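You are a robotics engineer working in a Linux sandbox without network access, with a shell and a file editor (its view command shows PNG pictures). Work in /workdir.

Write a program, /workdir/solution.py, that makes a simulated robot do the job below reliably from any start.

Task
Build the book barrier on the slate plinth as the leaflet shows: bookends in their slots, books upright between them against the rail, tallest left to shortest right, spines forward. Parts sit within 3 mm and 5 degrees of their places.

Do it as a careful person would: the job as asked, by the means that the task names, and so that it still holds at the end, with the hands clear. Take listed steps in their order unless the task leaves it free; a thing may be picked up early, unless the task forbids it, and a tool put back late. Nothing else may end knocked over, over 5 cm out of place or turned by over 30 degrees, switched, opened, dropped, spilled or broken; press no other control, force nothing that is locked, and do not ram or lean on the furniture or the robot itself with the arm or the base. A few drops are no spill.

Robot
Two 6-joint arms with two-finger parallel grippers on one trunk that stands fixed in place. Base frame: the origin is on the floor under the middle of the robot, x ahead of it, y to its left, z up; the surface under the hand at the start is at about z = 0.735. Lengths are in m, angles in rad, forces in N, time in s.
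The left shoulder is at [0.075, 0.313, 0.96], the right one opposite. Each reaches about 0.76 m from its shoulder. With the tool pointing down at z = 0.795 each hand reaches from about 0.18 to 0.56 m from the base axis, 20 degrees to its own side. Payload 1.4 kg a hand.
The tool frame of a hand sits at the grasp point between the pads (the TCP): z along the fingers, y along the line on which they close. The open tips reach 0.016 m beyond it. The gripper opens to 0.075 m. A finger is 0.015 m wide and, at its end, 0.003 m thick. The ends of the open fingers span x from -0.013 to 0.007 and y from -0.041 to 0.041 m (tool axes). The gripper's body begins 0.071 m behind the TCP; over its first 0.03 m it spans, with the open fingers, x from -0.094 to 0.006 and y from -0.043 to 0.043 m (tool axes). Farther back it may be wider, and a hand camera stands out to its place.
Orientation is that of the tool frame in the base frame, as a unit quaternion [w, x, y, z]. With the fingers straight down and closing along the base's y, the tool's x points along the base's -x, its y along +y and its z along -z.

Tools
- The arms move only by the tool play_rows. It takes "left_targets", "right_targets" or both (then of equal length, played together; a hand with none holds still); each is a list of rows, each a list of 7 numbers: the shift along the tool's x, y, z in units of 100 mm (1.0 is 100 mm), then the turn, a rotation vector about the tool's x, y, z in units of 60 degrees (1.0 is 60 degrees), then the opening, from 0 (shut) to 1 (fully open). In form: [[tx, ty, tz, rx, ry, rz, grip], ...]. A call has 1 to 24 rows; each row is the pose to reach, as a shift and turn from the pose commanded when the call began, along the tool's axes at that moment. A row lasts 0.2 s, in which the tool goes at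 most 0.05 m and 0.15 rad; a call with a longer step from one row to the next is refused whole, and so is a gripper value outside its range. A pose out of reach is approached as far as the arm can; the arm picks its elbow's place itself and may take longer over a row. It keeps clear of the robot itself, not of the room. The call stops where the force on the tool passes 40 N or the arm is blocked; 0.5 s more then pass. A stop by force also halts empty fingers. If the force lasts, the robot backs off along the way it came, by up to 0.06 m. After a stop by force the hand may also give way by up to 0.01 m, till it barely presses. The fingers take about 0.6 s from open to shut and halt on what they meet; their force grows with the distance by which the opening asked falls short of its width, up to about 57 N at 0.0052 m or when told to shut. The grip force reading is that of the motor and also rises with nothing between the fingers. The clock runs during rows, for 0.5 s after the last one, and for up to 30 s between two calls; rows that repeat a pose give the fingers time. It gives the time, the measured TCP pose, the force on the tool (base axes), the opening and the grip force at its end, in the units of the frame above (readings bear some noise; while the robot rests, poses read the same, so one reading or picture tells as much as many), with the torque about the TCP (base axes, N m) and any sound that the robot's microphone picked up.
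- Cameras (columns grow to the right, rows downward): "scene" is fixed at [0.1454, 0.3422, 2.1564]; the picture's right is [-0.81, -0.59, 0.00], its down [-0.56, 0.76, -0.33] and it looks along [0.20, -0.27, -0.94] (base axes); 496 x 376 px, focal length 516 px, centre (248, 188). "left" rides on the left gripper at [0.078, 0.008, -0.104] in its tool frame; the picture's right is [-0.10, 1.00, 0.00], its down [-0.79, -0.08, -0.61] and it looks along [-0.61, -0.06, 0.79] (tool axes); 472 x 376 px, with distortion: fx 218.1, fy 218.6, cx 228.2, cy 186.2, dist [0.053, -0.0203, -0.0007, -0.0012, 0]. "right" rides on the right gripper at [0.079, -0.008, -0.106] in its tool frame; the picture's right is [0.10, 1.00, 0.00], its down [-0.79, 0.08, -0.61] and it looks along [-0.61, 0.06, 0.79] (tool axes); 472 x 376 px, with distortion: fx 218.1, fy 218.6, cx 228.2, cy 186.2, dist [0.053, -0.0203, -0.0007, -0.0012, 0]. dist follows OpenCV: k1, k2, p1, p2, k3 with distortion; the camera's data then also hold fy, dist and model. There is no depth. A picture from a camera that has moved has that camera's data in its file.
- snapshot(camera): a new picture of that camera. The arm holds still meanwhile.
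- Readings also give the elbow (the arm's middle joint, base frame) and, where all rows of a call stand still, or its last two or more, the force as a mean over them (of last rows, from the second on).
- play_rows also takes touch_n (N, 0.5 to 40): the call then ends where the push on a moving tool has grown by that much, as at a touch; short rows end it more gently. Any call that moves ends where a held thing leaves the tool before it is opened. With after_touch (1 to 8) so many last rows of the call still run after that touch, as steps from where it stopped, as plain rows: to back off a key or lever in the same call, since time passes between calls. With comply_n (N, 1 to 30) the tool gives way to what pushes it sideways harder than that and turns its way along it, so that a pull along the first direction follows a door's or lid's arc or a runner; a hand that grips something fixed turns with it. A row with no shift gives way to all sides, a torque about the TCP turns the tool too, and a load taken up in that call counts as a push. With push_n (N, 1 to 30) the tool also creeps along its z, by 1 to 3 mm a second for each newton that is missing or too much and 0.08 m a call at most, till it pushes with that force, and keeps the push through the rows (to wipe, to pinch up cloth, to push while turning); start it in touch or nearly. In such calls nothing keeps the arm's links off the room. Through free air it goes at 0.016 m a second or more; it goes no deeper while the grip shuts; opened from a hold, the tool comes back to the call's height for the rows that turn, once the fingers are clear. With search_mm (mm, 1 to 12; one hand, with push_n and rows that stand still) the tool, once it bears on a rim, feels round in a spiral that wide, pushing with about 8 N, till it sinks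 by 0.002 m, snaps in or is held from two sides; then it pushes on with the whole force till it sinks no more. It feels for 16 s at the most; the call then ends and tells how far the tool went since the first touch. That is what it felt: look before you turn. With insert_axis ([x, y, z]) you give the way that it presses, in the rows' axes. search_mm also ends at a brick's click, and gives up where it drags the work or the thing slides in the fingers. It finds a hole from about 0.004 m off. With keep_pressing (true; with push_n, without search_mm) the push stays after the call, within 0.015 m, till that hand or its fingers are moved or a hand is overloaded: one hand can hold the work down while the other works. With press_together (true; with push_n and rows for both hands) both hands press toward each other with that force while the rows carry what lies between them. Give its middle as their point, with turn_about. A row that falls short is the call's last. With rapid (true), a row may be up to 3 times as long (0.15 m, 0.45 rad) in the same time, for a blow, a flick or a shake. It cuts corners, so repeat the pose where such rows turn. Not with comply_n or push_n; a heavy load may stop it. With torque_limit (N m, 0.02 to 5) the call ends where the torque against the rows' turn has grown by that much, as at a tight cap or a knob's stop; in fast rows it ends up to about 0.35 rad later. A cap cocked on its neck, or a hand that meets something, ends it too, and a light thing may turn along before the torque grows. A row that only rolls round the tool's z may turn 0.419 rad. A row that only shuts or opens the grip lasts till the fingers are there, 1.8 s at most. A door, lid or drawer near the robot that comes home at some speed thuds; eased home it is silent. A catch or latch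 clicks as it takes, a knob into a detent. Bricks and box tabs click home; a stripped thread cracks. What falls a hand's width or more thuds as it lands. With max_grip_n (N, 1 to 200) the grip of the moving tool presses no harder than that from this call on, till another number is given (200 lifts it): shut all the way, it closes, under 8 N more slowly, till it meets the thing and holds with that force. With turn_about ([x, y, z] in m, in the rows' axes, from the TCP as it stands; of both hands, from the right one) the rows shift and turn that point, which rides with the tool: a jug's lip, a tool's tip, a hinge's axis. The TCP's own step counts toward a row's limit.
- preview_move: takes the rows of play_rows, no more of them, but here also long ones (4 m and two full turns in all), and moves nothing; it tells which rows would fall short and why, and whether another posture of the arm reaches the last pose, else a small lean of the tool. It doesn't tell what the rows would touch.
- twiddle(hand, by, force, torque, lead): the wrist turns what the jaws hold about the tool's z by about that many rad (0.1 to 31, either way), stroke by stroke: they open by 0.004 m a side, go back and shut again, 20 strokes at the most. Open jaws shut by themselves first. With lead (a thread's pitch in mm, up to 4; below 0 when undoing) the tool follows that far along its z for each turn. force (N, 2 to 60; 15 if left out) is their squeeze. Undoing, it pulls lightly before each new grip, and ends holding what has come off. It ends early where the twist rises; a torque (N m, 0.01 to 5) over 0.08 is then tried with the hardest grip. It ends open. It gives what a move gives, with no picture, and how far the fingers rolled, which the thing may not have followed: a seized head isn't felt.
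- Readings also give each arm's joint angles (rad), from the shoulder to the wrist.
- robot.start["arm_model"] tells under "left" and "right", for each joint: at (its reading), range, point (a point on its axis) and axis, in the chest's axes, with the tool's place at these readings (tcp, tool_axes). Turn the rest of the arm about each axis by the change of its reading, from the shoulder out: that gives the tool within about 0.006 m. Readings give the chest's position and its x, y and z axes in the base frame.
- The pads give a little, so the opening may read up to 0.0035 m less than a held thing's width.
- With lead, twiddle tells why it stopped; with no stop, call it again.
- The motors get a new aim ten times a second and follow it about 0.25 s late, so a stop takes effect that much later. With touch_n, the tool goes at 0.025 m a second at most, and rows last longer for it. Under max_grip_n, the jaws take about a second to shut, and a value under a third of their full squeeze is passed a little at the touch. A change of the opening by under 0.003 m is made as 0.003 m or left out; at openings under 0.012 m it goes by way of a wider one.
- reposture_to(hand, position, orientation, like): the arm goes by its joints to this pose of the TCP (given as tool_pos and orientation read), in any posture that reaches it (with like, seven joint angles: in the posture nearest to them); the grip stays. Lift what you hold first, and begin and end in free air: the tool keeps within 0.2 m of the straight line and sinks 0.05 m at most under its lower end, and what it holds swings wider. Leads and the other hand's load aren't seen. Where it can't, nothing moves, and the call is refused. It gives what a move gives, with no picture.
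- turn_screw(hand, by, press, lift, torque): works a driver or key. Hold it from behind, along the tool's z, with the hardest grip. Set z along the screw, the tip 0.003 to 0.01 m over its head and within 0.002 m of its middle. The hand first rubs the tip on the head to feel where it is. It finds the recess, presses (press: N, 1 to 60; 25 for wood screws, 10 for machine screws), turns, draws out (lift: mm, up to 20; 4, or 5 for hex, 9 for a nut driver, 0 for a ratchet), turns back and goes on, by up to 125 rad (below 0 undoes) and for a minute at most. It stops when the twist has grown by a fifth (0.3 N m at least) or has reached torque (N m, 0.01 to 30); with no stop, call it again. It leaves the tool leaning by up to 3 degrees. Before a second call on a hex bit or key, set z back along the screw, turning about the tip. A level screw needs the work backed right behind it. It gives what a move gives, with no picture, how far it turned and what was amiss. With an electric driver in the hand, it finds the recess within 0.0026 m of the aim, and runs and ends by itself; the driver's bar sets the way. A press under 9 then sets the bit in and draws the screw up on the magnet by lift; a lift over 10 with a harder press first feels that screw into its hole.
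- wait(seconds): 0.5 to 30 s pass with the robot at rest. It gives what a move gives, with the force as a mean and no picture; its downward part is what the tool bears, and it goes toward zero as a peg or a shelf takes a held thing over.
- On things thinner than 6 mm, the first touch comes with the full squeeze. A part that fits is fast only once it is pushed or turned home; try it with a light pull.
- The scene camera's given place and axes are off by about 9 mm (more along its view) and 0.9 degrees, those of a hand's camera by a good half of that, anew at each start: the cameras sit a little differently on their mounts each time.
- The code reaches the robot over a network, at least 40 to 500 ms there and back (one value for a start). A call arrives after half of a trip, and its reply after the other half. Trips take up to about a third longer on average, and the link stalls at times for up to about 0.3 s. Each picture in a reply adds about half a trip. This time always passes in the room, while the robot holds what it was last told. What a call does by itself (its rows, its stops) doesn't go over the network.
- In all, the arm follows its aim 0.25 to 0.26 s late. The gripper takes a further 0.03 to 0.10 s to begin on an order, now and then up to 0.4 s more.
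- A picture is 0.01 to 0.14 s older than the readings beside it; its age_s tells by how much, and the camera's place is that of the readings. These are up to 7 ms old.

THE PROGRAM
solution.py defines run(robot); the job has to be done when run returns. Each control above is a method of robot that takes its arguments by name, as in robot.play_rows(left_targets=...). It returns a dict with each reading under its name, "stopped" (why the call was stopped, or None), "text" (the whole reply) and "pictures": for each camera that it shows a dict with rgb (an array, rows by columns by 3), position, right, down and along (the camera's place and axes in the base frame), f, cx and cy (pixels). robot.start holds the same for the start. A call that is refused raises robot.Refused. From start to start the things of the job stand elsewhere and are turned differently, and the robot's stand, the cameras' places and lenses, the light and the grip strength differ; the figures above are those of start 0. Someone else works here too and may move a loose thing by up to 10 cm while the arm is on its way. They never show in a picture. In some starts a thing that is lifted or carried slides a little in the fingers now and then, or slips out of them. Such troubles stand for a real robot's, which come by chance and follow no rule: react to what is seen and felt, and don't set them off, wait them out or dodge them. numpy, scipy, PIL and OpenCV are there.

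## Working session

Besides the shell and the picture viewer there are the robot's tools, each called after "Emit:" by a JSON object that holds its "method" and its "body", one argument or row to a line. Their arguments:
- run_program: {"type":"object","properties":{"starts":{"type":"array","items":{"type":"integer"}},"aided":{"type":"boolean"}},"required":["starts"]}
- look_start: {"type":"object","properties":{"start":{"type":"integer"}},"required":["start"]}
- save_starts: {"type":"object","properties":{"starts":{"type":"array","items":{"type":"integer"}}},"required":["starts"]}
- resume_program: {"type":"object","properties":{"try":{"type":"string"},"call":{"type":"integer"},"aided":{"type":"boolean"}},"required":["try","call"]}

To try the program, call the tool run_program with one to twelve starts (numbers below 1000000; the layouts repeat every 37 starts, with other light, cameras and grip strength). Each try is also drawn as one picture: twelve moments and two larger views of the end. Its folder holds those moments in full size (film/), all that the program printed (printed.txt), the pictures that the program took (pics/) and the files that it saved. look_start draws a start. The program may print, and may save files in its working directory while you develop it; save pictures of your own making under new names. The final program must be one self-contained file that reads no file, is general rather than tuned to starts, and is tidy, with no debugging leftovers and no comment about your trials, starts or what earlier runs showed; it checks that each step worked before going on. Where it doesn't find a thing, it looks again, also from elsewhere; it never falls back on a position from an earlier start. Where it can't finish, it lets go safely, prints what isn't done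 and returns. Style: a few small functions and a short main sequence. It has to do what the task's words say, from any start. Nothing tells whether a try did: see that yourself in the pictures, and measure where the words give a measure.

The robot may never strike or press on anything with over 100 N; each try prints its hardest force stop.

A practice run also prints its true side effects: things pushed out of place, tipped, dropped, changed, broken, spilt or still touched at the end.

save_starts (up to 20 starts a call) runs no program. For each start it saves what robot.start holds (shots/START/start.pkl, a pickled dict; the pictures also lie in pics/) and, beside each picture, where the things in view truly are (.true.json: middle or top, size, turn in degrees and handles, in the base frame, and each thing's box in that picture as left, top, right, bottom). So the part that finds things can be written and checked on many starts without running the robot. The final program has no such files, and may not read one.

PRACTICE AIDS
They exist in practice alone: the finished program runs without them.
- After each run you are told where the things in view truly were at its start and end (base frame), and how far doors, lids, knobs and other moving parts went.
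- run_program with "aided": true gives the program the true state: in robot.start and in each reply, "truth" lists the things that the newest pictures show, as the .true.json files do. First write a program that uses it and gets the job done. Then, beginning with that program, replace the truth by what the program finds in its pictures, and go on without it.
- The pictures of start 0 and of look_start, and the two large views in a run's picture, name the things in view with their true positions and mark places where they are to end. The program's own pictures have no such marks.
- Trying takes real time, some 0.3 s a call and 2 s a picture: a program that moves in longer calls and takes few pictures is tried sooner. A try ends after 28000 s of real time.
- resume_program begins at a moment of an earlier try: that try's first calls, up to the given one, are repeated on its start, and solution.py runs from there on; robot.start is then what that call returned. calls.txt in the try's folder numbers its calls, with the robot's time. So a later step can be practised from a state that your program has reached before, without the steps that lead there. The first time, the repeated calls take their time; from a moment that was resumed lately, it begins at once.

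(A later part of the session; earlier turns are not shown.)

```bash
cd /workdir && cat > dev/overview.py <<'E'
import pickle, json, numpy as np, cv2, sys
for s in range(40):
    d=pickle.load(open(f'shots/{s}/start.pkl','rb'))
    th={}
    for c in ['scene','left','right']:
        for t in json.load(open(f'shots/{s}/pics/000_{c}.true.json'))['things']:
            th[(t['name'],str(t.get('centre')))]=t
    p=d['pictures']['scene']
    print(s,'cam',np.round(p['position'],2),p['f'],p['rgb'].shape, 'L',d['left_tool_pos'],'R',d['right_tool_pos'],d['chest position'])
    bk=[t for t in th.values() if 'book' in t['name'] and 'centre' in t and ('pocket' in t['name'] or 'bookend' in t['name'])]
    print('    ',' | '.join(f"{t['name'].replace(' pocket book','').replace(' bookend','BE')} {t['centre'][0]:.3f},{t['centre'][1]:.3f} h{t['size'][2]*1000:.0f} t{t['size'][0]*1000:.0f} {t['yaw']:.0f}" for t in sorted(bk,key=lambda t:-t['centre'][1])))
    for t in th.values():
        if t not in bk and ('plinth' in t['name'] or 'board' in t['name'] or 'rail' in t['name'] or 'leaf' in t['name']): print('        ',t)
E
python3 dev/overview.py
cat > dev/mont.py <<'E'
import pickle, numpy as np, cv2, sys
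cam=sys.argv[1]; ss=list(map(int,sys.argv[3:]))
ims=[]
for s in ss:
    d=pickle.load(open(f'shots/{s}/start.pkl','rb'))
    im=d['pictures'][cam]['rgb'][:,:,::-1].copy()
    im=cv2.resize(im,(496,376))
    cv2.putText(im,str(s),(5,20),0,0.7,(0,255,255),2)
    ims.append(im)
while len(ims)%4: ims.append(np.zeros_like(ims[0]))
cv2.imwrite(sys.argv[2],np.vstack([np.hstack(ims[i:i+4]) for i in range(0,len(ims),4)]))
E
python3 dev/mont.py scene view/m1.png 0 1 2 3 4 5 6 7 8 9 10 11
python3 dev/mont.py scene view/m2.png 12 13 14 15 16 17 18 19 20 21 22 23
python3 dev/mont.py scene view/m3.png 24 25 26 27 28 29 30 31 32 33 34 35 36 37 38 39
```

```text
0 cam [0.15 0.34 2.16] 516.5 (376, 496, 3) L [0.2405, 0.4858, 0.9773] R [0.281, -0.436, 1.0054] [0.0, -0.0001, 0.9601]
     blue 0.425,0.399 h154 t27 -90 | white 0.437,0.338 h178 t26 -90 | graniteBE 0.600,0.284 h165 t18 -90 | brown 0.425,0.277 h138 t26 -90 | yellow 0.437,0.216 h162 t24 -90 | orange 0.425,-0.188 h130 t25 -90 | black 0.437,-0.249 h186 t30 -90 | graniteBE 0.600,-0.256 h165 t18 -90 | pink 0.425,-0.310 h146 t24 -90 | green 0.437,-0.371 h170 t28 -90
1 cam [-0.21  1.46  1.57] 516.5 (376, 496, 3) L [0.2422, 0.4878, 0.9769] R [0.2796, -0.4378, 1.0169] [-0.0001, 0.0, 0.96]
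     blue 0.475,0.399 h154 t27 -90 | white 0.487,0.338 h178 t26 -90 | graniteBE 0.650,0.284 h165 t18 -90 | brown 0.475,0.277 h138 t26 -90 | yellow 0.487,0.216 h162 t24 -90 | orange 0.475,-0.188 h130 t25 -90 | black 0.487,-0.249 h186 t30 -90 | graniteBE 0.650,-0.256 h165 t18 -90 | pink 0.475,-0.310 h146 t24 -90 | green 0.487,-0.371 h170 t28 -90
2 cam [0.14 0.18 1.83] 416.4 (376, 496, 3) L [0.2411, 0.4917, 0.9777] R [0.2804, -0.4361, 0.9734] [0.0001, -0.0001, 0.9599]
     blue 0.425,0.399 h154 t27 -90 | white 0.437,0.338 h178 t26 -90 | graniteBE 0.600,0.284 h165 t18 -90 | brown 0.425,0.277 h138 t26 -90 | yellow 0.437,0.216 h162 t24 -90 | orange 0.425,-0.188 h130 t25 -90 | black 0.437,-0.249 h186 t30 -90 | graniteBE 0.600,-0.256 h165 t18 -90 | pink 0.425,-0.310 h146 t24 -90 | green 0.437,-0.371 h170 t28 -90
3 cam [0.24 0.22 1.86] 408.2 (376, 496, 3) L [0.2201, 0.5085, 0.9768] R [0.2936, -0.4126, 0.9757] [0.0001, -0.0, 0.9601]
     blue 0.425,0.449 h154 t27 -90 | white 0.437,0.388 h178 t26 -90 | graniteBE 0.600,0.334 h165 t18 -90 | brown 0.425,0.327 h138 t26 -90 | yellow 0.437,0.266 h162 t24 -90 | orange 0.425,-0.138 h130 t25 -90 | black 0.437,-0.199 h186 t30 -90 | graniteBE 0.600,-0.206 h165 t18 -90 | pink 0.425,-0.260 h146 t24 -90 | green 0.437,-0.321 h170 t28 -90
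4 cam [-0.19  1.09  1.38] 516.5 (376, 496, 3) L [0.3334, 0.2856, 0.9769] R [0.2919, -0.4123, 0.9754] [-0.0, 0.0001, 0.9599]
     blue 0.425,0.449 h154 t27 -90 | white 0.437,0.388 h178 t26 -90 | graniteBE 0.600,0.334 h165 t18 -90 | brown 0.425,0.327 h138 t26 -90 | yellow 0.437,0.266 h162 t24 -90 | orange 0.425,-0.138 h130 t25 -90 | black 0.437,-0.199 h186 t30 -90 | graniteBE 0.600,-0.206 h165 t18 -90 | pink 0.425,-0.260 h146 t24 -90 | green 0.437,-0.321 h170 t28 -90
         {'name': 'slate plinth', 'centre': [0.43, 0.064, 0.77], 'size': [0.292, 0.132, 0.052], 'yaw': -90.0, 'tilt': 0, 'foot_top_z': [0.744, 0.796], 'box': [388, 156, 477, 237]}
         {'name': 'green project board', 'centre': [0.505, 0.064, 0.745], 'size': [0.84, 0.31, 0.021], 'yaw': -90.0, 'tilt': 0, 'foot_top_z': [0.735, 0.756], 'box': [222, 125, 477, 267]}
         {'name': 'small brown board', 'centre': [0.458, 0.299, 0.604], 'size': [0.23, 0.35, 0.009], 'yaw': 0.0, 'tilt': 0, 'foot_top_z': [0.6, 0.609]}
5 cam [-1.11  1.45  1.59] 516.5 (376, 496, 3) L [0.2223, 0.511, 0.9778] R [0.2951, -0.4144, 0.9752] [0.0001, 0.0001, 0.96]
     blue 0.425,0.449 h154 t27 -90 | white 0.437,0.388 h178 t26 -90 | graniteBE 0.600,0.334 h165 t18 -90 | brown 0.425,0.327 h138 t26 -90 | yellow 0.437,0.266 h162 t24 -90 | orange 0.425,-0.138 h130 t25 -90 | black 0.437,-0.199 h186 t30 -90 | graniteBE 0.600,-0.206 h165 t18 -90 | pink 0.425,-0.260 h146 t24 -90 | green 0.437,-0.321 h170 t28 -90
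6 cam [-0.19  1.14  1.25] 516.5 (376, 496, 3) L [0.2198, 0.5072, 0.9765] R [0.2932, -0.412, 0.9746] [0.0001, 0.0001, 0.9601]
     blue 0.425,0.449 h154 t27 -90 | white 0.437,0.388 h178 t26 -90 | graniteBE 0.600,0.334 h165 t18 -90 | brown 0.425,0.327 h138 t26 -90 | yellow 0.437,0.266 h162 t24 -90 | orange 0.425,-0.138 h130 t25 -90 | black 0.437,-0.199 h186 t30 -90 | graniteBE 0.600,-0.206 h165 t18 -90 | pink 0.425,-0.260 h146 t24 -90 | green 0.437,-0.321 h170 t28 -90
7 cam [0.23 0.35 1.82] 370.3 (376, 496, 3) L [0.2203, 0.509, 0.9763] R [0.2929, -0.4126, 0.9745] [-0.0001, -0.0001, 0.9599]
     blue 0.425,0.449 h154 t27 -90 | white 0.437,0.388 h178 t26 -90 | graniteBE 0.600,0.334 h165 t18 -90 | brown 0.425,0.327 h138 t26 -90 | yellow 0.437,0.266 h162 t24 -90 | orange 0.425,-0.138 h130 t25 -90 | black 0.437,-0.199 h186 t30 -90 | graniteBE 0.600,-0.206 h165 t18 -90 | pink 0.425,-0.260 h146 t24 -90 | green 0.437,-0.321 h170 t28 -90
8 cam [-0.63  1.91  1.4 ] 516.5 (376, 496, 3) L [0.2197, 0.5074, 1.0056] R [0.2921, -0.4123, 0.9733] [-0.0002, 0.0, 0.96]
     blue 0.425,0.449 h154 t27 -90 | white 0.437,0.388 h178 t26 -90 | graniteBE 0.600,0.334 h165 t18 -90 | brown 0.425,0.327 h138 t26 -90 | yellow 0.437,0.266 h162 t24 -90 | orange 0.425,-0.138 h130 t25 -90 | black 0.437,-0.199 h186 t30 -90 | graniteBE 0.600,-0.206 h165 t18 -90 | pink 0.425,-0.260 h146 t24 -90 | green 0.437,-0.321 h170 t28 -90
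9 cam [-0.47  1.83  1.8 ] 516.5 (376, 496, 3) L [0.2421, 0.4848, 0.976] R [0.2787, -0.4383, 1.0142] [-0.0001, -0.0001, 0.9599]
     blue 0.475,0.399 h154 t27 -90 | white 0.487,0.338 h178 t26 -90 | graniteBE 0.650,0.284 h165 t18 -90 | brown 0.475,0.277 h138 t26 -90 | yellow 0.487,0.216 h162 t24 -90 | orange 0.475,-0.188 h130 t25 -90 | black 0.487,-0.249 h186 t30 -90 | graniteBE 0.650,-0.256 h165 t18 -90 | pink 0.475,-0.310 h146 t24 -90 | green 0.487,-0.371 h170 t28 -90
10 cam [-0.52  1.97  1.3 ] 516.5 (376, 496, 3) L [0.2395, 0.4871, 0.9753] R [0.281, -0.4365, 1.0207] [-0.0001, 0.0001, 0.9601]
     blue 0.425,0.399 h154 t27 -90 | white 0.437,0.338 h178 t26 -90 | graniteBE 0.600,0.284 h165 t18 -90 | brown 0.425,0.277 h138 t26 -90 | yellow 0.437,0.216 h162 t24 -90 | orange 0.425,-0.188 h130 t25 -90 | black 0.437,-0.249 h186 t30 -90 | graniteBE 0.600,-0.256 h165 t18 -90 | pink 0.425,-0.310 h146 t24 -90 | green 0.437,-0.371 h170 t28 -90
11 cam [-0.94  1.52  1.77] 516.5 (376, 496, 3) L [0.3237, 0.2278, 1.015] R [0.2952, -0.4142, 0.9761] [0.0001, 0.0, 0.96]
     blue 0.425,0.449 h154 t27 -90 | white 0.437,0.388 h178 t26 -90 | graniteBE 0.600,0.334 h165 t18 -90 | brown 0.425,0.327 h138 t26 -90 | yellow 0.437,0.266 h162 t24 -90 | orange 0.425,-0.138 h130 t25 -90 | black 0.437,-0.199 h186 t30 -90 | graniteBE 0.600,-0.206 h165 t18 -90 | pink 0.425,-0.260 h146 t24 -90 | green 0.437,-0.321 h170 t28 -90
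         {'name': 'slate plinth', 'centre': [0.43, 0.064, 0.77], 'size': [0.292, 0.132, 0.052], 'yaw': -90.0, 'tilt': 0, 'foot_top_z': [0.744, 0.796], 'box': [417, 135, 477, 215]}
         {'name': 'green project board', 'centre': [0.505, 0.064, 0.745], 'size': [0.84, 0.31, 0.021], 'yaw': -90.0, 'tilt': 0, 'foot_top_z': [0.735, 0.756], 'box': [245, 117, 477, 247]}
         {'name': 'small brown board', 'centre': [0.458, 0.299, 0.604], 'size': [0.23, 0.35, 0.009], 'yaw': 0.0, 'tilt': 0, 'foot_top_z': [0.6, 0.609]}
12 cam [-0.33  1.52  1.27] 516.5 (376, 496, 3) L [0.2189, 0.5045, 1.0133] R [0.2941, -0.4131, 0.9745] [0.0001, -0.0, 0.96]
     blue 0.425,0.449 h154 t27 -90 | white 0.437,0.388 h178 t26 -90 | graniteBE 0.600,0.334 h165 t18 -90 | brown 0.425,0.327 h138 t26 -90 | yellow 0.437,0.266 h162 t24 -90 | orange 0.425,-0.138 h130 t25 -90 | black 0.437,-0.199 h186 t30 -90 | graniteBE 0.600,-0.206 h165 t18 -90 | pink 0.425,-0.260 h146 t24 -90 | green 0.437,-0.321 h170 t28 -90
13 cam [ 0.25 -0.25  1.84] 321.8 (376, 496, 3) L [0.2424, 0.4892, 0.9768] R [0.2791, -0.4398, 0.9758] [-0.0001, 0.0, 0.96]
     blue 0.475,0.399 h154 t27 -90 | white 0.487,0.338 h178 t26 -90 | graniteBE 0.650,0.284 h165 t18 -90 | brown 0.475,0.277 h138 t26 -90 | yellow 0.487,0.216 h162 t24 -90 | orange 0.475,-0.188 h130 t25 -90 | black 0.487,-0.249 h186 t30 -90 | graniteBE 0.650,-0.256 h165 t18 -90 | pink 0.475,-0.310 h146 t24 -90 | green 0.487,-0.371 h170 t28 -90
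14 cam [0.2  0.19 1.85] 318.3 (376, 496, 3) L [0.2396, 0.4869, 0.9769] R [0.2789, -0.4351, 0.9736] [-0.0, 0.0002, 0.9598]
     blue 0.425,0.399 h154 t27 -90 | white 0.437,0.338 h178 t26 -90 | graniteBE 0.600,0.284 h165 t18 -90 | brown 0.425,0.277 h138 t26 -90 | yellow 0.437,0.216 h162 t24 -90 | orange 0.425,-0.188 h130 t25 -90 | black 0.437,-0.249 h186 t30 -90 | graniteBE 0.600,-0.256 h165 t18 -90 | pink 0.425,-0.310 h146 t24 -90 | green 0.437,-0.371 h170 t28 -90
15 cam [ 0.15 -0.18  1.83] 420.9 (376, 496, 3) L [0.2194, 0.5049, 1.0243] R [0.2938, -0.4122, 0.9753] [-0.0, 0.0001, 0.96]
     blue 0.425,0.449 h154 t27 -90 | white 0.437,0.388 h178 t26 -90 | graniteBE 0.600,0.334 h165 t18 -90 | brown 0.425,0.327 h138 t26 -90 | yellow 0.437,0.266 h162 t24 -90 | orange 0.425,-0.138 h130 t25 -90 | black 0.437,-0.199 h186 t30 -90 | graniteBE 0.600,-0.206 h165 t18 -90 | pink 0.425,-0.260 h146 t24 -90 | green 0.437,-0.321 h170 t28 -90
16 cam [0.29 0.92 1.24] 516.5 (376, 496, 3) L [0.2401, 0.4851, 1.0037] R [0.2782, -0.4401, 0.9759] [-0.0002, -0.0001, 0.9599]
     blue 0.475,0.399 h154 t27 -90 | white 0.487,0.338 h178 t26 -90 | graniteBE 0.650,0.284 h165 t18 -90 | brown 0.475,0.277 h138 t26 -90 | yellow 0.487,0.216 h162 t24 -90 | orange 0.475,-0.188 h130 t25 -90 | black 0.487,-0.249 h186 t30 -90 | graniteBE 0.650,-0.256 h165 t18 -90 | pink 0.475,-0.310 h146 t24 -90 | green 0.487,-0.371 h170 t28 -90
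17 cam [0.18 0.07 1.86] 391.1 (376, 496, 3) L [0.2213, 0.5075, 0.9766] R [0.2938, -0.411, 0.978] [-0.0, -0.0001, 0.96]
     blue 0.425,0.449 h154 t27 -90 | white 0.437,0.388 h178 t26 -90 | graniteBE 0.600,0.334 h165 t18 -90 | brown 0.425,0.327 h138 t26 -90 | yellow 0.437,0.266 h162 t24 -90 | orange 0.425,-0.138 h130 t25 -90 | black 0.437,-0.199 h186 t30 -90 | graniteBE 0.600,-0.206 h165 t18 -90 | pink 0.425,-0.260 h146 t24 -90 | green 0.437,-0.321 h170 t28 -90
18 cam [-0.05  1.17  1.28] 516.5 (376, 496, 3) L [0.3122, 0.2402, 0.9772] R [0.2927, -0.4126, 1.0012] [-0.0002, 0.0001, 0.9599]
     blue 0.425,0.449 h154 t27 -90 | white 0.437,0.388 h178 t26 -90 | graniteBE 0.600,0.334 h165 t18 -90 | brown 0.425,0.327 h138 t26 -90 | yellow 0.437,0.266 h162 t24 -90 | orange 0.425,-0.138 h130 t25 -90 | black 0.437,-0.199 h186 t30 -90 | graniteBE 0.600,-0.206 h165 t18 -90 | pink 0.425,-0.260 h146 t24 -90 | green 0.437,-0.321 h170 t28 -90
         {'name': 'slate plinth', 'centre': [0.43, 0.064, 0.77], 'size': [0.292, 0.132, 0.052], 'yaw': -90.0, 'tilt': 0, 'foot_top_z': [0.744, 0.796], 'box': [395, 157, 477, 238]}
         {'name': 'green project board', 'centre': [0.505, 0.064, 0.745], 'size': [0.84, 0.31, 0.021], 'yaw': -90.0, 'tilt': 0, 'foot_top_z': [0.735, 0.756], 'box': [232, 128, 477, 272]}
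         {'name': 'small brown board', 'centre': [0.458, 0.299, 0.604], 'size': [0.23, 0.35, 0.009], 'yaw': 0.0, 'tilt': 0, 'foot_top_z': [0.6, 0.609]}
19 cam [-0.56  1.82  1.71] 516.5 (376, 496, 3) L [0.244, 0.4897, 0.9764] R [0.2784, -0.4381, 1.0099] [-0.0, 0.0001, 0.9599]
     blue 0.475,0.399 h154 t27 -90 | white 0.487,0.338 h178 t26 -90 | graniteBE 0.650,0.284 h165 t18 -90 | brown 0.475,0.277 h138 t26 -90 | yellow 0.487,0.216 h162 t24 -90 | orange 0.475,-0.188 h130 t25 -90 | black 0.487,-0.249 h186 t30 -90 | graniteBE 0.650,-0.256 h165 t18 -90 | pink 0.475,-0.310 h146 t24 -90 | green 0.487,-0.371 h170 t28 -90
20 cam [0.26 0.36 1.82] 359.1 (376, 496, 3) L [0.2183, 0.5069, 0.9789] R [0.2951, -0.4133, 0.9758] [0.0001, 0.0001, 0.9598]
     blue 0.425,0.449 h154 t27 -90 | white 0.437,0.388 h178 t26 -90 | graniteBE 0.600,0.334 h165 t18 -90 | brown 0.425,0.327 h138 t26 -90 | yellow 0.437,0.266 h162 t24 -90 | orange 0.425,-0.138 h130 t25 -90 | black 0.437,-0.199 h186 t30 -90 | graniteBE 0.600,-0.206 h165 t18 -90 | pink 0.425,-0.260 h146 t24 -90 | green 0.437,-0.321 h170 t28 -90
21 cam [-0.29  1.44  1.5 ] 516.5 (376, 496, 3) L [0.2432, 0.4858, 0.9756] R [0.2783, -0.4375, 0.9762] [0.0001, 0.0, 0.9599]
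     blue 0.475,0.399 h154 t27 -90 | white 0.487,0.338 h178 t26 -90 | graniteBE 0.650,0.284 h165 t18 -90 | brown 0.475,0.277 h138 t26 -90 | yellow 0.487,0.216 h162 t24 -90 | orange 0.475,-0.188 h130 t25 -90 | black 0.487,-0.249 h186 t30 -90 | graniteBE 0.650,-0.256 h165 t18 -90 | pink 0.475,-0.310 h146 t24 -90 | green 0.487,-0.371 h170 t28 -90
22 cam [-0.31  1.96  1.73] 516.5 (376, 496, 3) L [0.2237, 0.5003, 0.9763] R [0.2882, -0.4163, 0.9735] [0.0001, -0.0, 0.96]
     blue 0.475,0.449 h154 t27 -90 | white 0.487,0.388 h178 t26 -90 | graniteBE 0.650,0.334 h165 t18 -90 | brown 0.475,0.327 h138 t26 -90 | yellow 0.487,0.266 h162 t24 -90 | orange 0.475,-0.138 h130 t25 -90 | black 0.487,-0.199 h186 t30 -90 | graniteBE 0.650,-0.206 h165 t18 -90 | pink 0.475,-0.260 h146 t24 -90 | green 0.487,-0.321 h170 t28 -90
23 cam [0.23 0.16 1.86] 420.9 (376, 496, 3) L [0.2199, 0.5073, 0.9779] R [0.2933, -0.4133, 1.0126] [0.0001, -0.0001, 0.9601]
     blue 0.425,0.449 h154 t27 -90 | white 0.437,0.388 h178 t26 -90 | graniteBE 0.600,0.334 h165 t18 -90 | brown 0.425,0.327 h138 t26 -90 | yellow 0.437,0.266 h162 t24 -90 | orange 0.425,-0.138 h130 t25 -90 | black 0.437,-0.199 h186 t30 -90 | graniteBE 0.600,-0.206 h165 t18 -90 | pink 0.425,-0.260 h146 t24 -90 | green 0.437,-0.321 h170 t28 -90
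24 cam [0.06 0.44 1.71] 332.0 (376, 496, 3) L [0.2195, 0.506, 0.9777] R [0.2922, -0.4115, 0.9755] [0.0001, 0.0001, 0.96]
     blue 0.425,0.449 h154 t27 -90 | white 0.437,0.388 h178 t26 -90 | graniteBE 0.600,0.334 h165 t18 -90 | brown 0.425,0.327 h138 t26 -90 | yellow 0.437,0.266 h162 t24 -90 | orange 0.425,-0.138 h130 t25 -90 | black 0.437,-0.199 h186 t30 -90 | graniteBE 0.600,-0.206 h165 t18 -90 | pink 0.425,-0.260 h146 t24 -90 | green 0.437,-0.321 h170 t28 -90
25 cam [-1.18  2.23  1.64] 516.5 (376, 496, 3) L [0.2205, 0.5092, 1.0297] R [0.2923, -0.4119, 0.9754] [0.0001, -0.0001, 0.9601]
     blue 0.425,0.449 h154 t27 -90 | white 0.437,0.388 h178 t26 -90 | graniteBE 0.600,0.334 h165 t18 -90 | brown 0.425,0.327 h138 t26 -90 | yellow 0.437,0.266 h162 t24 -90 | orange 0.425,-0.138 h130 t25 -90 | black 0.437,-0.199 h186 t30 -90 | graniteBE 0.600,-0.206 h165 t18 -90 | pink 0.425,-0.260 h146 t24 -90 | green 0.437,-0.321 h170 t28 -90
26 cam [0.19 0.2  1.85] 352.9 (376, 496, 3) L [0.2421, 0.4859, 0.977] R [0.2787, -0.4402, 0.9755] [-0.0, -0.0001, 0.9599]
     blue 0.475,0.399 h154 t27 -90 | white 0.487,0.338 h178 t26 -90 | graniteBE 0.650,0.284 h165 t18 -90 | brown 0.475,0.277 h138 t26 -90 | yellow 0.487,0.216 h162 t24 -90 | orange 0.475,-0.188 h130 t25 -90 | black 0.487,-0.249 h186 t30 -90 | graniteBE 0.650,-0.256 h165 t18 -90 | pink 0.475,-0.310 h146 t24 -90 | green 0.487,-0.371 h170 t28 -90
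27 cam [0.3  0.97 1.22] 516.5 (376, 496, 3) L [0.2253, 0.5057, 0.9772] R [0.2904, -0.4171, 0.9719] [-0.0, 0.0001, 0.96]
     blue 0.475,0.449 h154 t27 -90 | white 0.487,0.388 h178 t26 -90 | graniteBE 0.650,0.334 h165 t18 -90 | brown 0.475,0.327 h138 t26 -90 | yellow 0.487,0.266 h162 t24 -90 | orange 0.475,-0.138 h130 t25 -90 | black 0.487,-0.199 h186 t30 -90 | graniteBE 0.650,-0.206 h165 t18 -90 | pink 0.475,-0.260 h146 t24 -90 | green 0.487,-0.321 h170 t28 -90
28 cam [0.23 0.26 1.86] 395.5 (376, 496, 3) L [0.2204, 0.5093, 0.9814] R [0.294, -0.4136, 0.975] [-0.0001, -0.0, 0.9601]
     blue 0.425,0.449 h154 t27 -90 | white 0.437,0.388 h178 t26 -90 | graniteBE 0.600,0.334 h165 t18 -90 | brown 0.425,0.327 h138 t26 -90 | yellow 0.437,0.266 h162 t24 -90 | orange 0.425,-0.138 h130 t25 -90 | black 0.437,-0.199 h186 t30 -90 | graniteBE 0.600,-0.206 h165 t18 -90 | pink 0.425,-0.260 h146 t24 -90 | green 0.437,-0.321 h170 t28 -90
29 cam [0.31 0.93 1.21] 516.5 (376, 496, 3) L [0.2397, 0.4876, 1.0103] R [0.2795, -0.4356, 0.9756] [0.0, 0.0001, 0.96]
     blue 0.425,0.399 h154 t27 -90 | white 0.437,0.338 h178 t26 -90 | graniteBE 0.600,0.284 h165 t18 -90 | brown 0.425,0.277 h138 t26 -90 | yellow 0.437,0.216 h162 t24 -90 | orange 0.425,-0.188 h130 t25 -90 | black 0.437,-0.249 h186 t30 -90 | graniteBE 0.600,-0.256 h165 t18 -90 | pink 0.425,-0.310 h146 t24 -90 | green 0.437,-0.371 h170 t28 -90
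30 cam [0.06 1.2  1.33] 516.5 (376, 496, 3) L [0.3283, 0.2819, 0.9777] R [0.2953, -0.4141, 0.9744] [0.0001, 0.0, 0.9601]
     blue 0.425,0.449 h154 t27 -90 | white 0.437,0.388 h178 t26 -90 | graniteBE 0.600,0.334 h165 t18 -90 | brown 0.425,0.327 h138 t26 -90 | yellow 0.437,0.266 h162 t24 -90 | orange 0.425,-0.138 h130 t25 -90 | black 0.437,-0.199 h186 t30 -90 | graniteBE 0.600,-0.206 h165 t18 -90 | pink 0.425,-0.260 h146 t24 -90 | green 0.437,-0.321 h170 t28 -90
         {'name': 'slate plinth', 'centre': [0.43, 0.064, 0.77], 'size': [0.292, 0.132, 0.052], 'yaw': -90.0, 'tilt': 0, 'foot_top_z': [0.744, 0.796], 'box': [435, 134, 477, 217]}
         {'name': 'green project board', 'centre': [0.505, 0.064, 0.745], 'size': [0.84, 0.31, 0.021], 'yaw': -90.0, 'tilt': 0, 'foot_top_z': [0.735, 0.756], 'box': [251, 114, 477, 251]}
31 cam [0.18 0.05 1.86] 375.5 (376, 496, 3) L [0.2194, 0.5048, 1.0273] R [0.2927, -0.4113, 0.9753] [0.0001, -0.0001, 0.96]
     blue 0.425,0.449 h154 t27 -90 | white 0.437,0.388 h178 t26 -90 | graniteBE 0.600,0.334 h165 t18 -90 | brown 0.425,0.327 h138 t26 -90 | yellow 0.437,0.266 h162 t24 -90 | orange 0.425,-0.138 h130 t25 -90 | black 0.437,-0.199 h186 t30 -90 | graniteBE 0.600,-0.206 h165 t18 -90 | pink 0.425,-0.260 h146 t24 -90 | green 0.437,-0.321 h170 t28 -90
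32 cam [0.24 0.32 1.84] 328.6 (376, 496, 3) L [0.225, 0.5044, 0.9763] R [0.2916, -0.4183, 0.9752] [-0.0001, -0.0001, 0.9599]
     blue 0.475,0.449 h154 t27 -90 | white 0.487,0.388 h178 t26 -90 | graniteBE 0.650,0.334 h165 t18 -90 | brown 0.475,0.327 h138 t26 -90 | yellow 0.487,0.266 h162 t24 -90 | orange 0.475,-0.138 h130 t25 -90 | black 0.487,-0.199 h186 t30 -90 | graniteBE 0.650,-0.206 h165 t18 -90 | pink 0.475,-0.260 h146 t24 -90 | green 0.487,-0.321 h170 t28 -90
33 cam [0.15 0.23 1.83] 421.7 (376, 496, 3) L [0.2203, 0.5094, 0.9774] R [0.294, -0.4131, 0.9738] [-0.0001, -0.0002, 0.9599]
     blue 0.425,0.449 h154 t27 -90 | white 0.437,0.388 h178 t26 -90 | graniteBE 0.600,0.334 h165 t18 -90 | brown 0.425,0.327 h138 t26 -90 | yellow 0.437,0.266 h162 t24 -90 | orange 0.425,-0.138 h130 t25 -90 | black 0.437,-0.199 h186 t30 -90 | graniteBE 0.600,-0.206 h165 t18 -90 | pink 0.425,-0.260 h146 t24 -90 | green 0.437,-0.321 h170 t28 -90
34 cam [0.25 0.23 1.86] 397.4 (376, 496, 3) L [0.2197, 0.508, 0.9782] R [0.2927, -0.4121, 0.9751] [-0.0001, 0.0001, 0.96]
     blue 0.425,0.449 h154 t27 -90 | white 0.437,0.388 h178 t26 -90 | graniteBE 0.600,0.334 h165 t18 -90 | brown 0.425,0.327 h138 t26 -90 | yellow 0.437,0.266 h162 t24 -90 | orange 0.425,-0.138 h130 t25 -90 | black 0.437,-0.199 h186 t30 -90 | graniteBE 0.600,-0.206 h165 t18 -90 | pink 0.425,-0.260 h146 t24 -90 | green 0.437,-0.321 h170 t28 -90
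35 cam [0.1  0.02 2.19] 516.5 (376, 496, 3) L [0.2212, 0.5104, 0.9775] R [0.2935, -0.4121, 0.9965] [0.0, 0.0002, 0.96]
     blue 0.425,0.449 h154 t27 -90 | white 0.437,0.388 h178 t26 -90 | graniteBE 0.600,0.334 h165 t18 -90 | brown 0.425,0.327 h138 t26 -90 | yellow 0.437,0.266 h162 t24 -90 | orange 0.425,-0.138 h130 t25 -90 | black 0.437,-0.199 h186 t30 -90 | graniteBE 0.600,-0.206 h165 t18 -90 | pink 0.425,-0.260 h146 t24 -90 | green 0.437,-0.321 h170 t28 -90
36 cam [ 0.22 -0.2   1.84] 306.0 (376, 496, 3) L [0.2194, 0.505, 1.0259] R [0.2925, -0.4119, 0.976] [0.0001, -0.0, 0.96]
     blue 0.425,0.449 h154 t27 -90 | white 0.437,0.388 h178 t26 -90 | graniteBE 0.600,0.334 h165 t18 -90 | brown 0.425,0.327 h138 t26 -90 | yellow 0.437,0.266 h162 t24 -90 | orange 0.425,-0.138 h130 t25 -90 | black 0.437,-0.199 h186 t30 -90 | graniteBE 0.600,-0.206 h165 t18 -90 | pink 0.425,-0.260 h146 t24 -90 | green 0.437,-0.321 h170 t28 -90
37 cam [0.2  0.04 1.85] 380.9 (376, 496, 3) L [0.2405, 0.4903, 0.9769] R [0.2803, -0.4358, 0.9991] [0.0001, -0.0001, 0.9599]
     blue 0.425,0.399 h154 t27 -90 | white 0.437,0.338 h178 t26 -90 | graniteBE 0.600,0.284 h165 t18 -90 | brown 0.425,0.277 h138 t26 -90 | yellow 0.437,0.216 h162 t24 -90 | orange 0.425,-0.188 h130 t25 -90 | black 0.437,-0.249 h186 t30 -90 | graniteBE 0.600,-0.256 h165 t18 -90 | pink 0.425,-0.310 h146 t24 -90 | green 0.437,-0.371 h170 t28 -90
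38 cam [-0.29  2.01  1.53] 516.5 (376, 496, 3) L [0.2444, 0.489, 0.9987] R [0.2787, -0.4388, 0.9761] [-0.0, -0.0, 0.9601]
     blue 0.475,0.399 h154 t27 -90 | white 0.487,0.338 h178 t26 -90 | graniteBE 0.650,0.284 h165 t18 -90 | brown 0.475,0.277 h138 t26 -90 | yellow 0.487,0.216 h162 t24 -90 | orange 0.475,-0.188 h130 t25 -90 | black 0.487,-0.249 h186 t30 -90 | graniteBE 0.650,-0.256 h165 t18 -90 | pink 0.475,-0.310 h146 t24 -90 | green 0.487,-0.371 h170 t28 -90
39 cam [0.07 0.43 1.72] 331.6 (376, 496, 3) L [0.2375, 0.4874, 1.0302] R [0.2808, -0.4364, 1.0169] [0.0, -0.0, 0.96]
     blue 0.425,0.399 h154 t27 -90 | white 0.437,0.338 h178 t26 -90 | graniteBE 0.600,0.284 h165 t18 -90 | brown 0.425,0.277 h138 t26 -90 | yellow 0.437,0.216 h162 t24 -90 | orange 0.425,-0.188 h130 t25 -90 | black 0.437,-0.249 h186 t30 -90 | graniteBE 0.600,-0.256 h165 t18 -90 | pink 0.425,-0.310 h146 t24 -90 | green 0.437,-0.371 h170 t28 -90
```

View /workdir/view/m1.png

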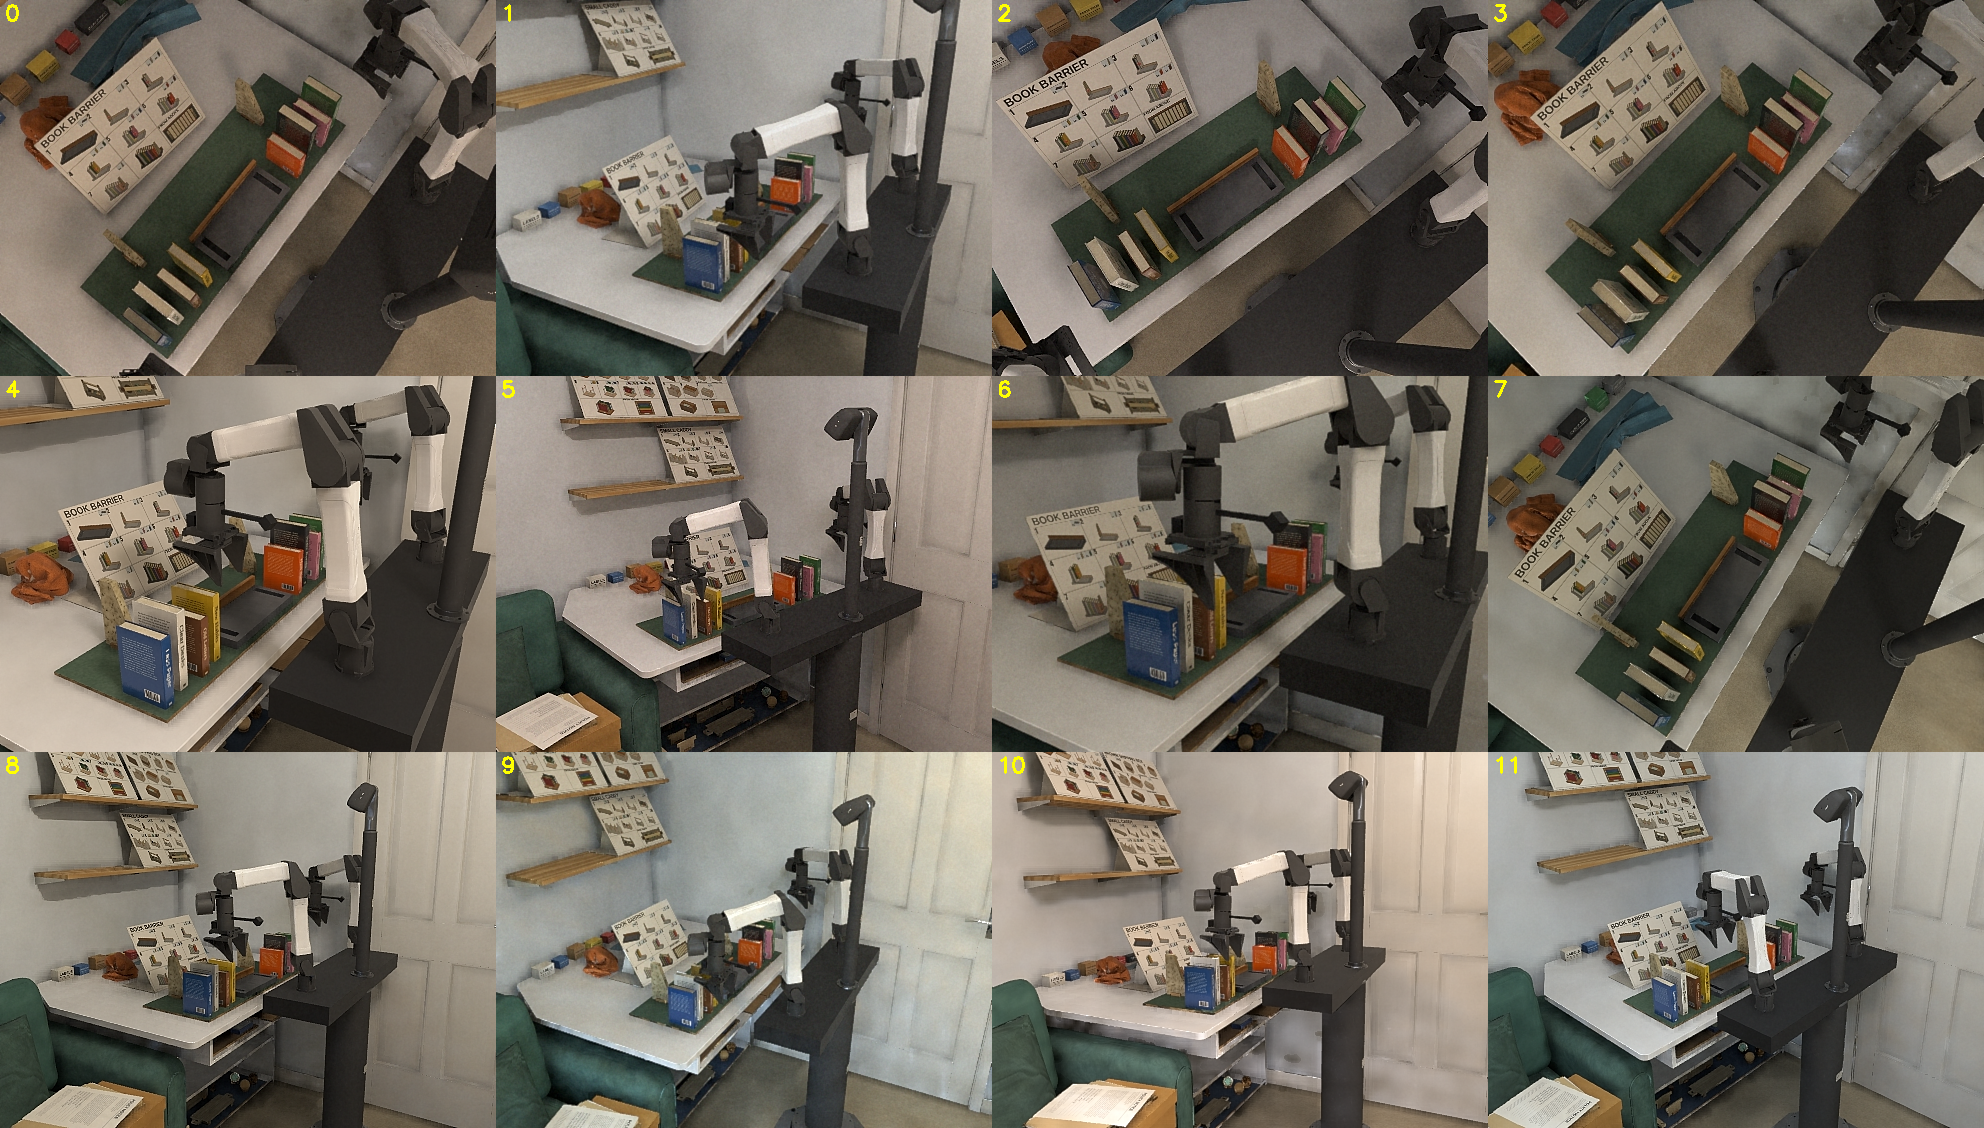

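```bash
cd /workdir && cat > dev/base.py <<'E'
import numpy as np, cv2, pickle, time, os, sys
from scipy.spatial.transform import Rotation as Rot

def quat_R(q): return Rot.from_quat([q[1],q[2],q[3],q[0]]).as_matrix()
def R_quat(R):
    x,y,z,w=Rot.from_matrix(R).as_quat(); return [w,x,y,z]
DOWN=np.diag([-1.,1.,-1.])
def ori(pitch=0,yaw=0,roll=0):
    """pitch>0: fingers point forward"""
    return Rot.from_euler('z',yaw,degrees=True).as_matrix()@Rot.from_euler('x',roll,degrees=True).as_matrix()@Rot.from_euler('y',-pitch,degrees=True).as_matrix()@DOWN
class Arm:
    def __init__(s,robot,side):
        s.robot=robot; s.side=side; s.r=robot.start
        s.p=np.array(s.r[side+'_tool_pos']); s.R=quat_R(s.r[side+'_orientation']); s.g=1.0
    def pos(s): return np.array(s.r[s.side+'_tool_pos'])
    def rot(s): return quat_R(s.r[s.side+'_orientation'])
    def move(s,p=None,R=None,g=None,step=0.04,hold=0,**kw):
        p=s.p if p is None else np.array(p,float); R=s.R if R is None else R; g=s.g if g is None else g
        d=s.R.T@(p-s.p); rv=Rot.from_matrix(s.R.T@R).as_rotvec()
        n=max(1,int(np.ceil(max(np.linalg.norm(d)/step,np.linalg.norm(rv)/0.14))))
        rows=[[*(d*k/n*10),*(rv*k/n/(np.pi/3)),g] for k in range(1,n+1)]
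        rows+=[rows[-1]]*hold
        s.r=s.robot.play_rows(**{s.side+'_targets':[[float(x) for x in r] for r in rows]},**kw)
        s.p,s.R,s.g=p,R,g
        return s.r
E
cat > dev/e1.py <<'E'
def run(robot):
    print(os.getcwd(), os.listdir('.'), [m for m in dir(robot) if not m.startswith('_')])
    L=Arm(robot,'left'); Rr=Arm(robot,'right')
    def show(a,r):
        print(r['text']); print(list(r['pictures'].keys()), 'cmd',a.p, 'err',a.pos()-a.p)
    t=time.time()
    show(L,L.move([0.30,0.40,1.08]))
    print(time.time()-t)
    show(L,L.move([0.45,0.05,1.05],ori(60,-10)))
    show(L,L.move([0.60,0.05,1.0],ori(80,-10)))
    show(L,L.move([0.68,0.12,1.0],ori(80,-10)))
    show(L,L.move([0.68,-0.02,1.0],ori(80,-15)))
    show(L,L.move([0.68,0.05,0.92],ori(80,-10)))
    show(L,L.move([0.50,0.02,1.0],ori(0,0)))
    show(L,L.move([0.48,0.02,0.88],ori(0,0)))
    r=robot.snapshot(camera='left'); print(r['text'])
E
cat dev/base.py dev/e1.py > solution.py
```

```text
(no output)
```

Emit:
{"method": "run_program", "body": {
  "starts": [0],
  "aided": true
}}

```text
start 0: the program ran to its end; ended at 13 s after 9 calls; force stops 0; side effects: none; picture: runs/004_start0/film.png
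truly, at the start (base frame, m): granite bookend middle [0.6, 0.284, 0.826], turned -90.0 degrees; granite bookend middle [0.6, -0.256, 0.826], turned -90.0 degrees; black pocket book middle [0.437, -0.249, 0.837], turned -90.0 degrees; white pocket book middle [0.437, 0.338, 0.833], turned -90.0 degrees; green pocket book middle [0.437, -0.371, 0.829], turned -90.0 degrees; yellow pocket book middle [0.437, 0.216, 0.825], turned -90.0 degrees; blue pocket book middle [0.425, 0.399, 0.821], turned -90.0 degrees; pink pocket book middle [0.425, -0.31, 0.817], turned -90.0 degrees; brown pocket book middle [0.425, 0.277, 0.813], turned -90.0 degrees; orange pocket book middle [0.425, -0.188, 0.809], turned -90.0 degrees
truly, at the end (base frame, m): granite bookend middle [0.6, 0.284, 0.826], turned -90.0 degrees; granite bookend middle [0.6, -0.256, 0.826], turned -90.0 degrees; black pocket book middle [0.437, -0.249, 0.837], turned -90.0 degrees; white pocket book middle [0.437, 0.338, 0.833], turned -90.0 degrees; green pocket book middle [0.437, -0.371, 0.829], turned -90.0 degrees; yellow pocket book middle [0.437, 0.216, 0.825], turned -90.0 degrees; blue pocket book middle [0.425, 0.399, 0.821], turned -90.0 degrees; pink pocket book middle [0.425, -0.31, 0.817], turned -90.0 degrees; brown pocket book middle [0.425, 0.277, 0.813], turned -90.0 degrees; orange pocket book middle [0.425, -0.188, 0.809], turned -90.0 degrees; green project board middle [0.505, 0.014, 0.745], turned -90.0 degrees; slate plinth middle [0.43, 0.014, 0.77], turned -90.0 degrees; book barrier leaflet middle [0.822, 0.026, 0.868], turned -95.0 degrees
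truly, parts that move: brown shipping box left bottom flap turns from 90 (shut) to 0 (open) degrees: 0 at the start, 0 to 0 on the way, 0 at the end; brown shipping box front bottom flap turns from 90 (shut) to 0 (open) degrees: 0 at the start, 0 to 0 on the way, 0 at the end
[0.403, 0.86, 0.0, 1.676, -0.796, 1.798, 0.037]
left_elbow: [0.262, 0.2138, 1.1322]
right_tool_pos: [0.2811, -0.4361, 1.0054]
right_orientation: [0.002, 0.001, 1.0, -0.008]
right_contact_force: [0.5, -0.2, 0.3]
right_ft_torque: [0.01, -0.01, 0.01]
right_grip_width: 0.075
right_gripper_force: 0.0
right_joint angles: [-0.468, 0.093, 0.0, 1.627, 1.412, 1.585, -0.466]
right_elbow: [0.1, -0.32, 1.2232]
left joints allow a turn about the tool's z of: [2.094, -1.92]
chest position: [0.0, -0.0001, 0.9601]
chest axes: [[1.0, 0.0, 0.0], [0.0, 1.0, 0.0], [0.0, 0.0, 1.0]]
[] cmd [0.68 0.05 0.92] err [-0.0224  0.0341 -0.0386]
time_s: 11.2
left_tool_pos: [0.522, 0.0594, 0.9442]
left_orientation: [0.165, 0.012, 0.986, -0.021]
left_contact_force: [-1.4, 1.6, -1.1]
left_ft_torque: [-0.05, -0.11, -0.01]
left_grip_width: 0.075
left_gripper_force: 0.1
left_joint angles: [0.478, 1.079, 0.0, 0.319, 1.428, 1.679, 0.438]
left_elbow: [0.2839, 0.184, 1.0849]
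left hand out of reach, approached as far as the arm can: row 9 (row 9: joint 4 at its end (1 is at the shoulder); short by 0.004 m and 0.035 rad)
right_tool_pos: [0.281, -0.4362, 1.0054]
right_orientation: [0.002, 0.001, 1.0, -0.008]
right_contact_force: [-0.8, -0.2, 0.0]
right_ft_torque: [0.03, 0.0, 0.03]
right_grip_width: 0.075
right_gripper_force: 0.0
right_joint angles: [-0.468, 0.093, 0.0, 1.627, 1.412, 1.585, -0.466]
right_elbow: [0.1, -0.32, 1.2232]
left joints allow a turn about the tool's z of: [0.0, 0.0]
chest position: [0.0, -0.0001, 0.9601]
chest axes: [[1.0, 0.0, -0.0001], [0.0, 1.0, 0.0], [0.0001, 0.0, 1.0]]
[] cmd [0.5  0.02 1.  ] err [ 0.022   0.0394 -0.0558]
time_s: 12.6
left_tool_pos: [0.5263, 0.0605, 0.8095]
left_orientation: [0.136, 0.012, 0.991, -0.007]
left_contact_force: [0.3, -0.7, 0.4]
left_ft_torque: [0.02, 0.03, 0.04]
left_grip_width: 0.075
left_gripper_force: 0.1
left_joint angles: [0.473, 1.075, 0.0, 0.864, 0.949, 1.679, 0.436]
left_elbow: [0.2839, 0.1849, 1.085]
right_tool_pos: [0.2811, -0.4361, 1.0054]
right_orientation: [0.002, 0.001, 1.0, -0.008]
right_contact_force: [-0.4, -0.2, 0.3]
right_ft_torque: [-0.02, 0.03, 0.01]
right_grip_width: 0.075
right_gripper_force: 0.1
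right_joint angles: [-0.468, 0.093, 0.0, 1.627, 1.412, 1.585, -0.466]
right_elbow: [0.1, -0.32, 1.2232]
left joints allow a turn about the tool's z of: [2.443, -1.571]
chest position: [0.0, -0.0001, 0.9601]
chest axes: [[1.0, 0.0, 0.0], [0.0, 1.0, 0.0], [0.0, 0.0, 1.0]]
[] cmd [0.48 0.02 0.88] err [ 0.0463  0.0405 -0.0705]
taken
```

```bash
cd /workdir && ls -R runs/004_start0; cat runs/004_start0/calls.txt | cut -c1-200; grep -v "^right\|^chest" runs/004_start0/printed.txt | head -90
```

```text
runs/004_start0:
calls.txt
film
film.png
pics
printed.txt
solution.py

runs/004_start0/film:
00_0s.png
01_0s.png
02_5s.png
03_5s.png
04_5s.png
05_5s.png
06_11s.png
07_11s.png
08_11s.png
09_11s.png
10_13s.png
11_13s.png

runs/004_start0/pics:
000_left.json
000_left.png
000_right.json
000_right.png
000_scene.json
000_scene.png
011_left.json
011_left.png
1 1.2 s play_rows
2 3.8 s play_rows
3 5.1 s play_rows
4 6.3 s play_rows
5 7.7 s play_rows
6 8.8 s play_rows
7 11.2 s play_rows
8 12.6 s play_rows
9 12.6 s snapshot
/workdir/runs/004_start0 ['.link', 'solution.py', 'printed.txt', 'pics'] ['Refused', 'start']
time_s: 1.2
left_tool_pos: [0.2745, 0.4354, 1.035]
left_orientation: [0.005, 0.0, 1.0, 0.004]
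left_contact_force: [-0.4, -0.5, -0.7]
left_ft_torque: [-0.01, 0.0, 0.01]
left_grip_width: 0.075
left_gripper_force: 0.0
left_joint angles: [-0.482, 0.082, 0.0, 1.518, 1.527, 1.574, -0.482]
left_elbow: [0.0969, 0.319, 1.223]
left hand out of reach, approached as far as the arm can: row 3 (row 3: joint 4 at its end (1 is at the shoulder); short by 0.023 m and 0.0 rad)
left joints allow a turn about the tool's z of: [1.571, -2.618]
[] cmd [0.3  0.4  1.08] err [-0.0255  0.0354 -0.045 ]
0.7049226760864258
time_s: 3.8
left_tool_pos: [0.4257, 0.0828, 1.0086]
left_orientation: [0.5, 0.074, 0.862, -0.045]
left_contact_force: [0.8, -0.3, 1.0]
left_ft_torque: [0.04, 0.06, -0.01]
left_grip_width: 0.075
left_gripper_force: 0.1
left_joint angles: [0.674, -0.058, 0.0, 2.082, 0.122, 1.998, 0.267]
left_elbow: [0.064, 0.2971, 1.2239]
left joints allow a turn about the tool's z of: [2.269, -1.745]
[] cmd [0.45 0.05 1.05] err [-0.0243  0.0328 -0.0414]
time_s: 5.1
left_tool_pos: [0.5735, 0.0844, 0.9602]
left_orientation: [0.641, 0.067, 0.763, -0.056]
left_contact_force: [-1.8, 0.6, 0.3]
left_ft_torque: [0.02, 0.05, 0.01]
left_grip_width: 0.075
left_gripper_force: 0.1
left_joint angles: [0.483, 0.442, 0.0, 2.023, -0.71, 1.876, 0.056]
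left_elbow: [0.1779, 0.238, 1.199]
left joints allow a turn about the tool's z of: [2.094, -1.92]
[] cmd [0.6  0.05 1.  ] err [-0.0265  0.0344 -0.0398]
time_s: 6.3
left_tool_pos: [0.6539, 0.1556, 0.9633]
left_orientation: [0.644, 0.064, 0.761, -0.055]
left_contact_force: [-1.8, 0.5, 0.6]
left_ft_torque: [-0.02, 0.04, 0.08]
left_grip_width: 0.075
left_gripper_force: 0.1
left_joint angles: [0.262, 0.592, 0.0, 1.772, -0.627, 1.663, 0.017]
left_elbow: [0.222, 0.2569, 1.1788]
left joints allow a turn about the tool's z of: [1.92, -1.92]
[] cmd [0.68 0.12 1.  ] err [-0.0261  0.0356 -0.0367]
time_s: 7.7
left_tool_pos: [0.6526, 0.0133, 0.9611]
left_orientation: [0.641, 0.099, 0.757, -0.083]
left_contact_force: [-4.1, 2.8, 0.3]
left_ft_torque: [0.02, -0.03, -0.01]
left_grip_width: 0.075
left_gripper_force: 0.0
left_joint angles: [0.51, 0.768, 0.0, 1.475, -0.503, 1.815, 0.04]
left_elbow: [0.237, 0.2011, 1.15]
left joints allow a turn about the tool's z of: [2.094, -1.92]
[] cmd [ 0.68 -0.02  1.  ] err [-0.0274  0.0333 -0.0389]
time_s: 8.8
left_tool_pos: [0.6576, 0.0841, 0.8814]
left_orientation: [0.644, 0.067, 0.76, -0.056]
left_contact_force: [0.2, 0.1, 0.6]
left_ft_torque: [0.01, 0.08, 0.01]
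left_grip_width: 0.075
left_gripper_force: 0.0
left_joint angles: [0.403, 0.86, 0.0, 1.676, -0.796, 1.798, 0.037]
left_elbow: [0.262, 0.2138, 1.1322]
left joints allow a turn about the tool's z of: [2.094, -1.92]
[] cmd [0.68 0.05 0.92] err [-0.0224  0.0341 -0.0386]
time_s: 11.2
left_tool_pos: [0.522, 0.0594, 0.9442]
left_orientation: [0.165, 0.012, 0.986, -0.021]
left_contact_force: [-1.4, 1.6, -1.1]
left_ft_torque: [-0.05, -0.11, -0.01]
left_grip_width: 0.075
left_gripper_force: 0.1
left_joint angles: [0.478, 1.079, 0.0, 0.319, 1.428, 1.679, 0.438]
left_elbow: [0.2839, 0.184, 1.0849]
left hand out of reach, approached as far as the arm can: row 9 (row 9: joint 4 at its end (1 is at the shoulder); short by 0.004 m and 0.035 rad)
left joints allow a turn about the tool's z of: [0.0, 0.0]
[] cmd [0.5  0.02 1.  ] err [ 0.022   0.0394 -0.0558]
time_s: 12.6
left_tool_pos: [0.5263, 0.0605, 0.8095]
left_orientation: [0.136, 0.012, 0.991, -0.007]
left_contact_force: [0.3, -0.7, 0.4]
left_ft_torque: [0.02, 0.03, 0.04]
left_grip_width: 0.075
left_gripper_force: 0.1
left_joint angles: [0.473, 1.075, 0.0, 0.864, 0.949, 1.679, 0.436]
left_elbow: [0.2839, 0.1849, 1.085]
```

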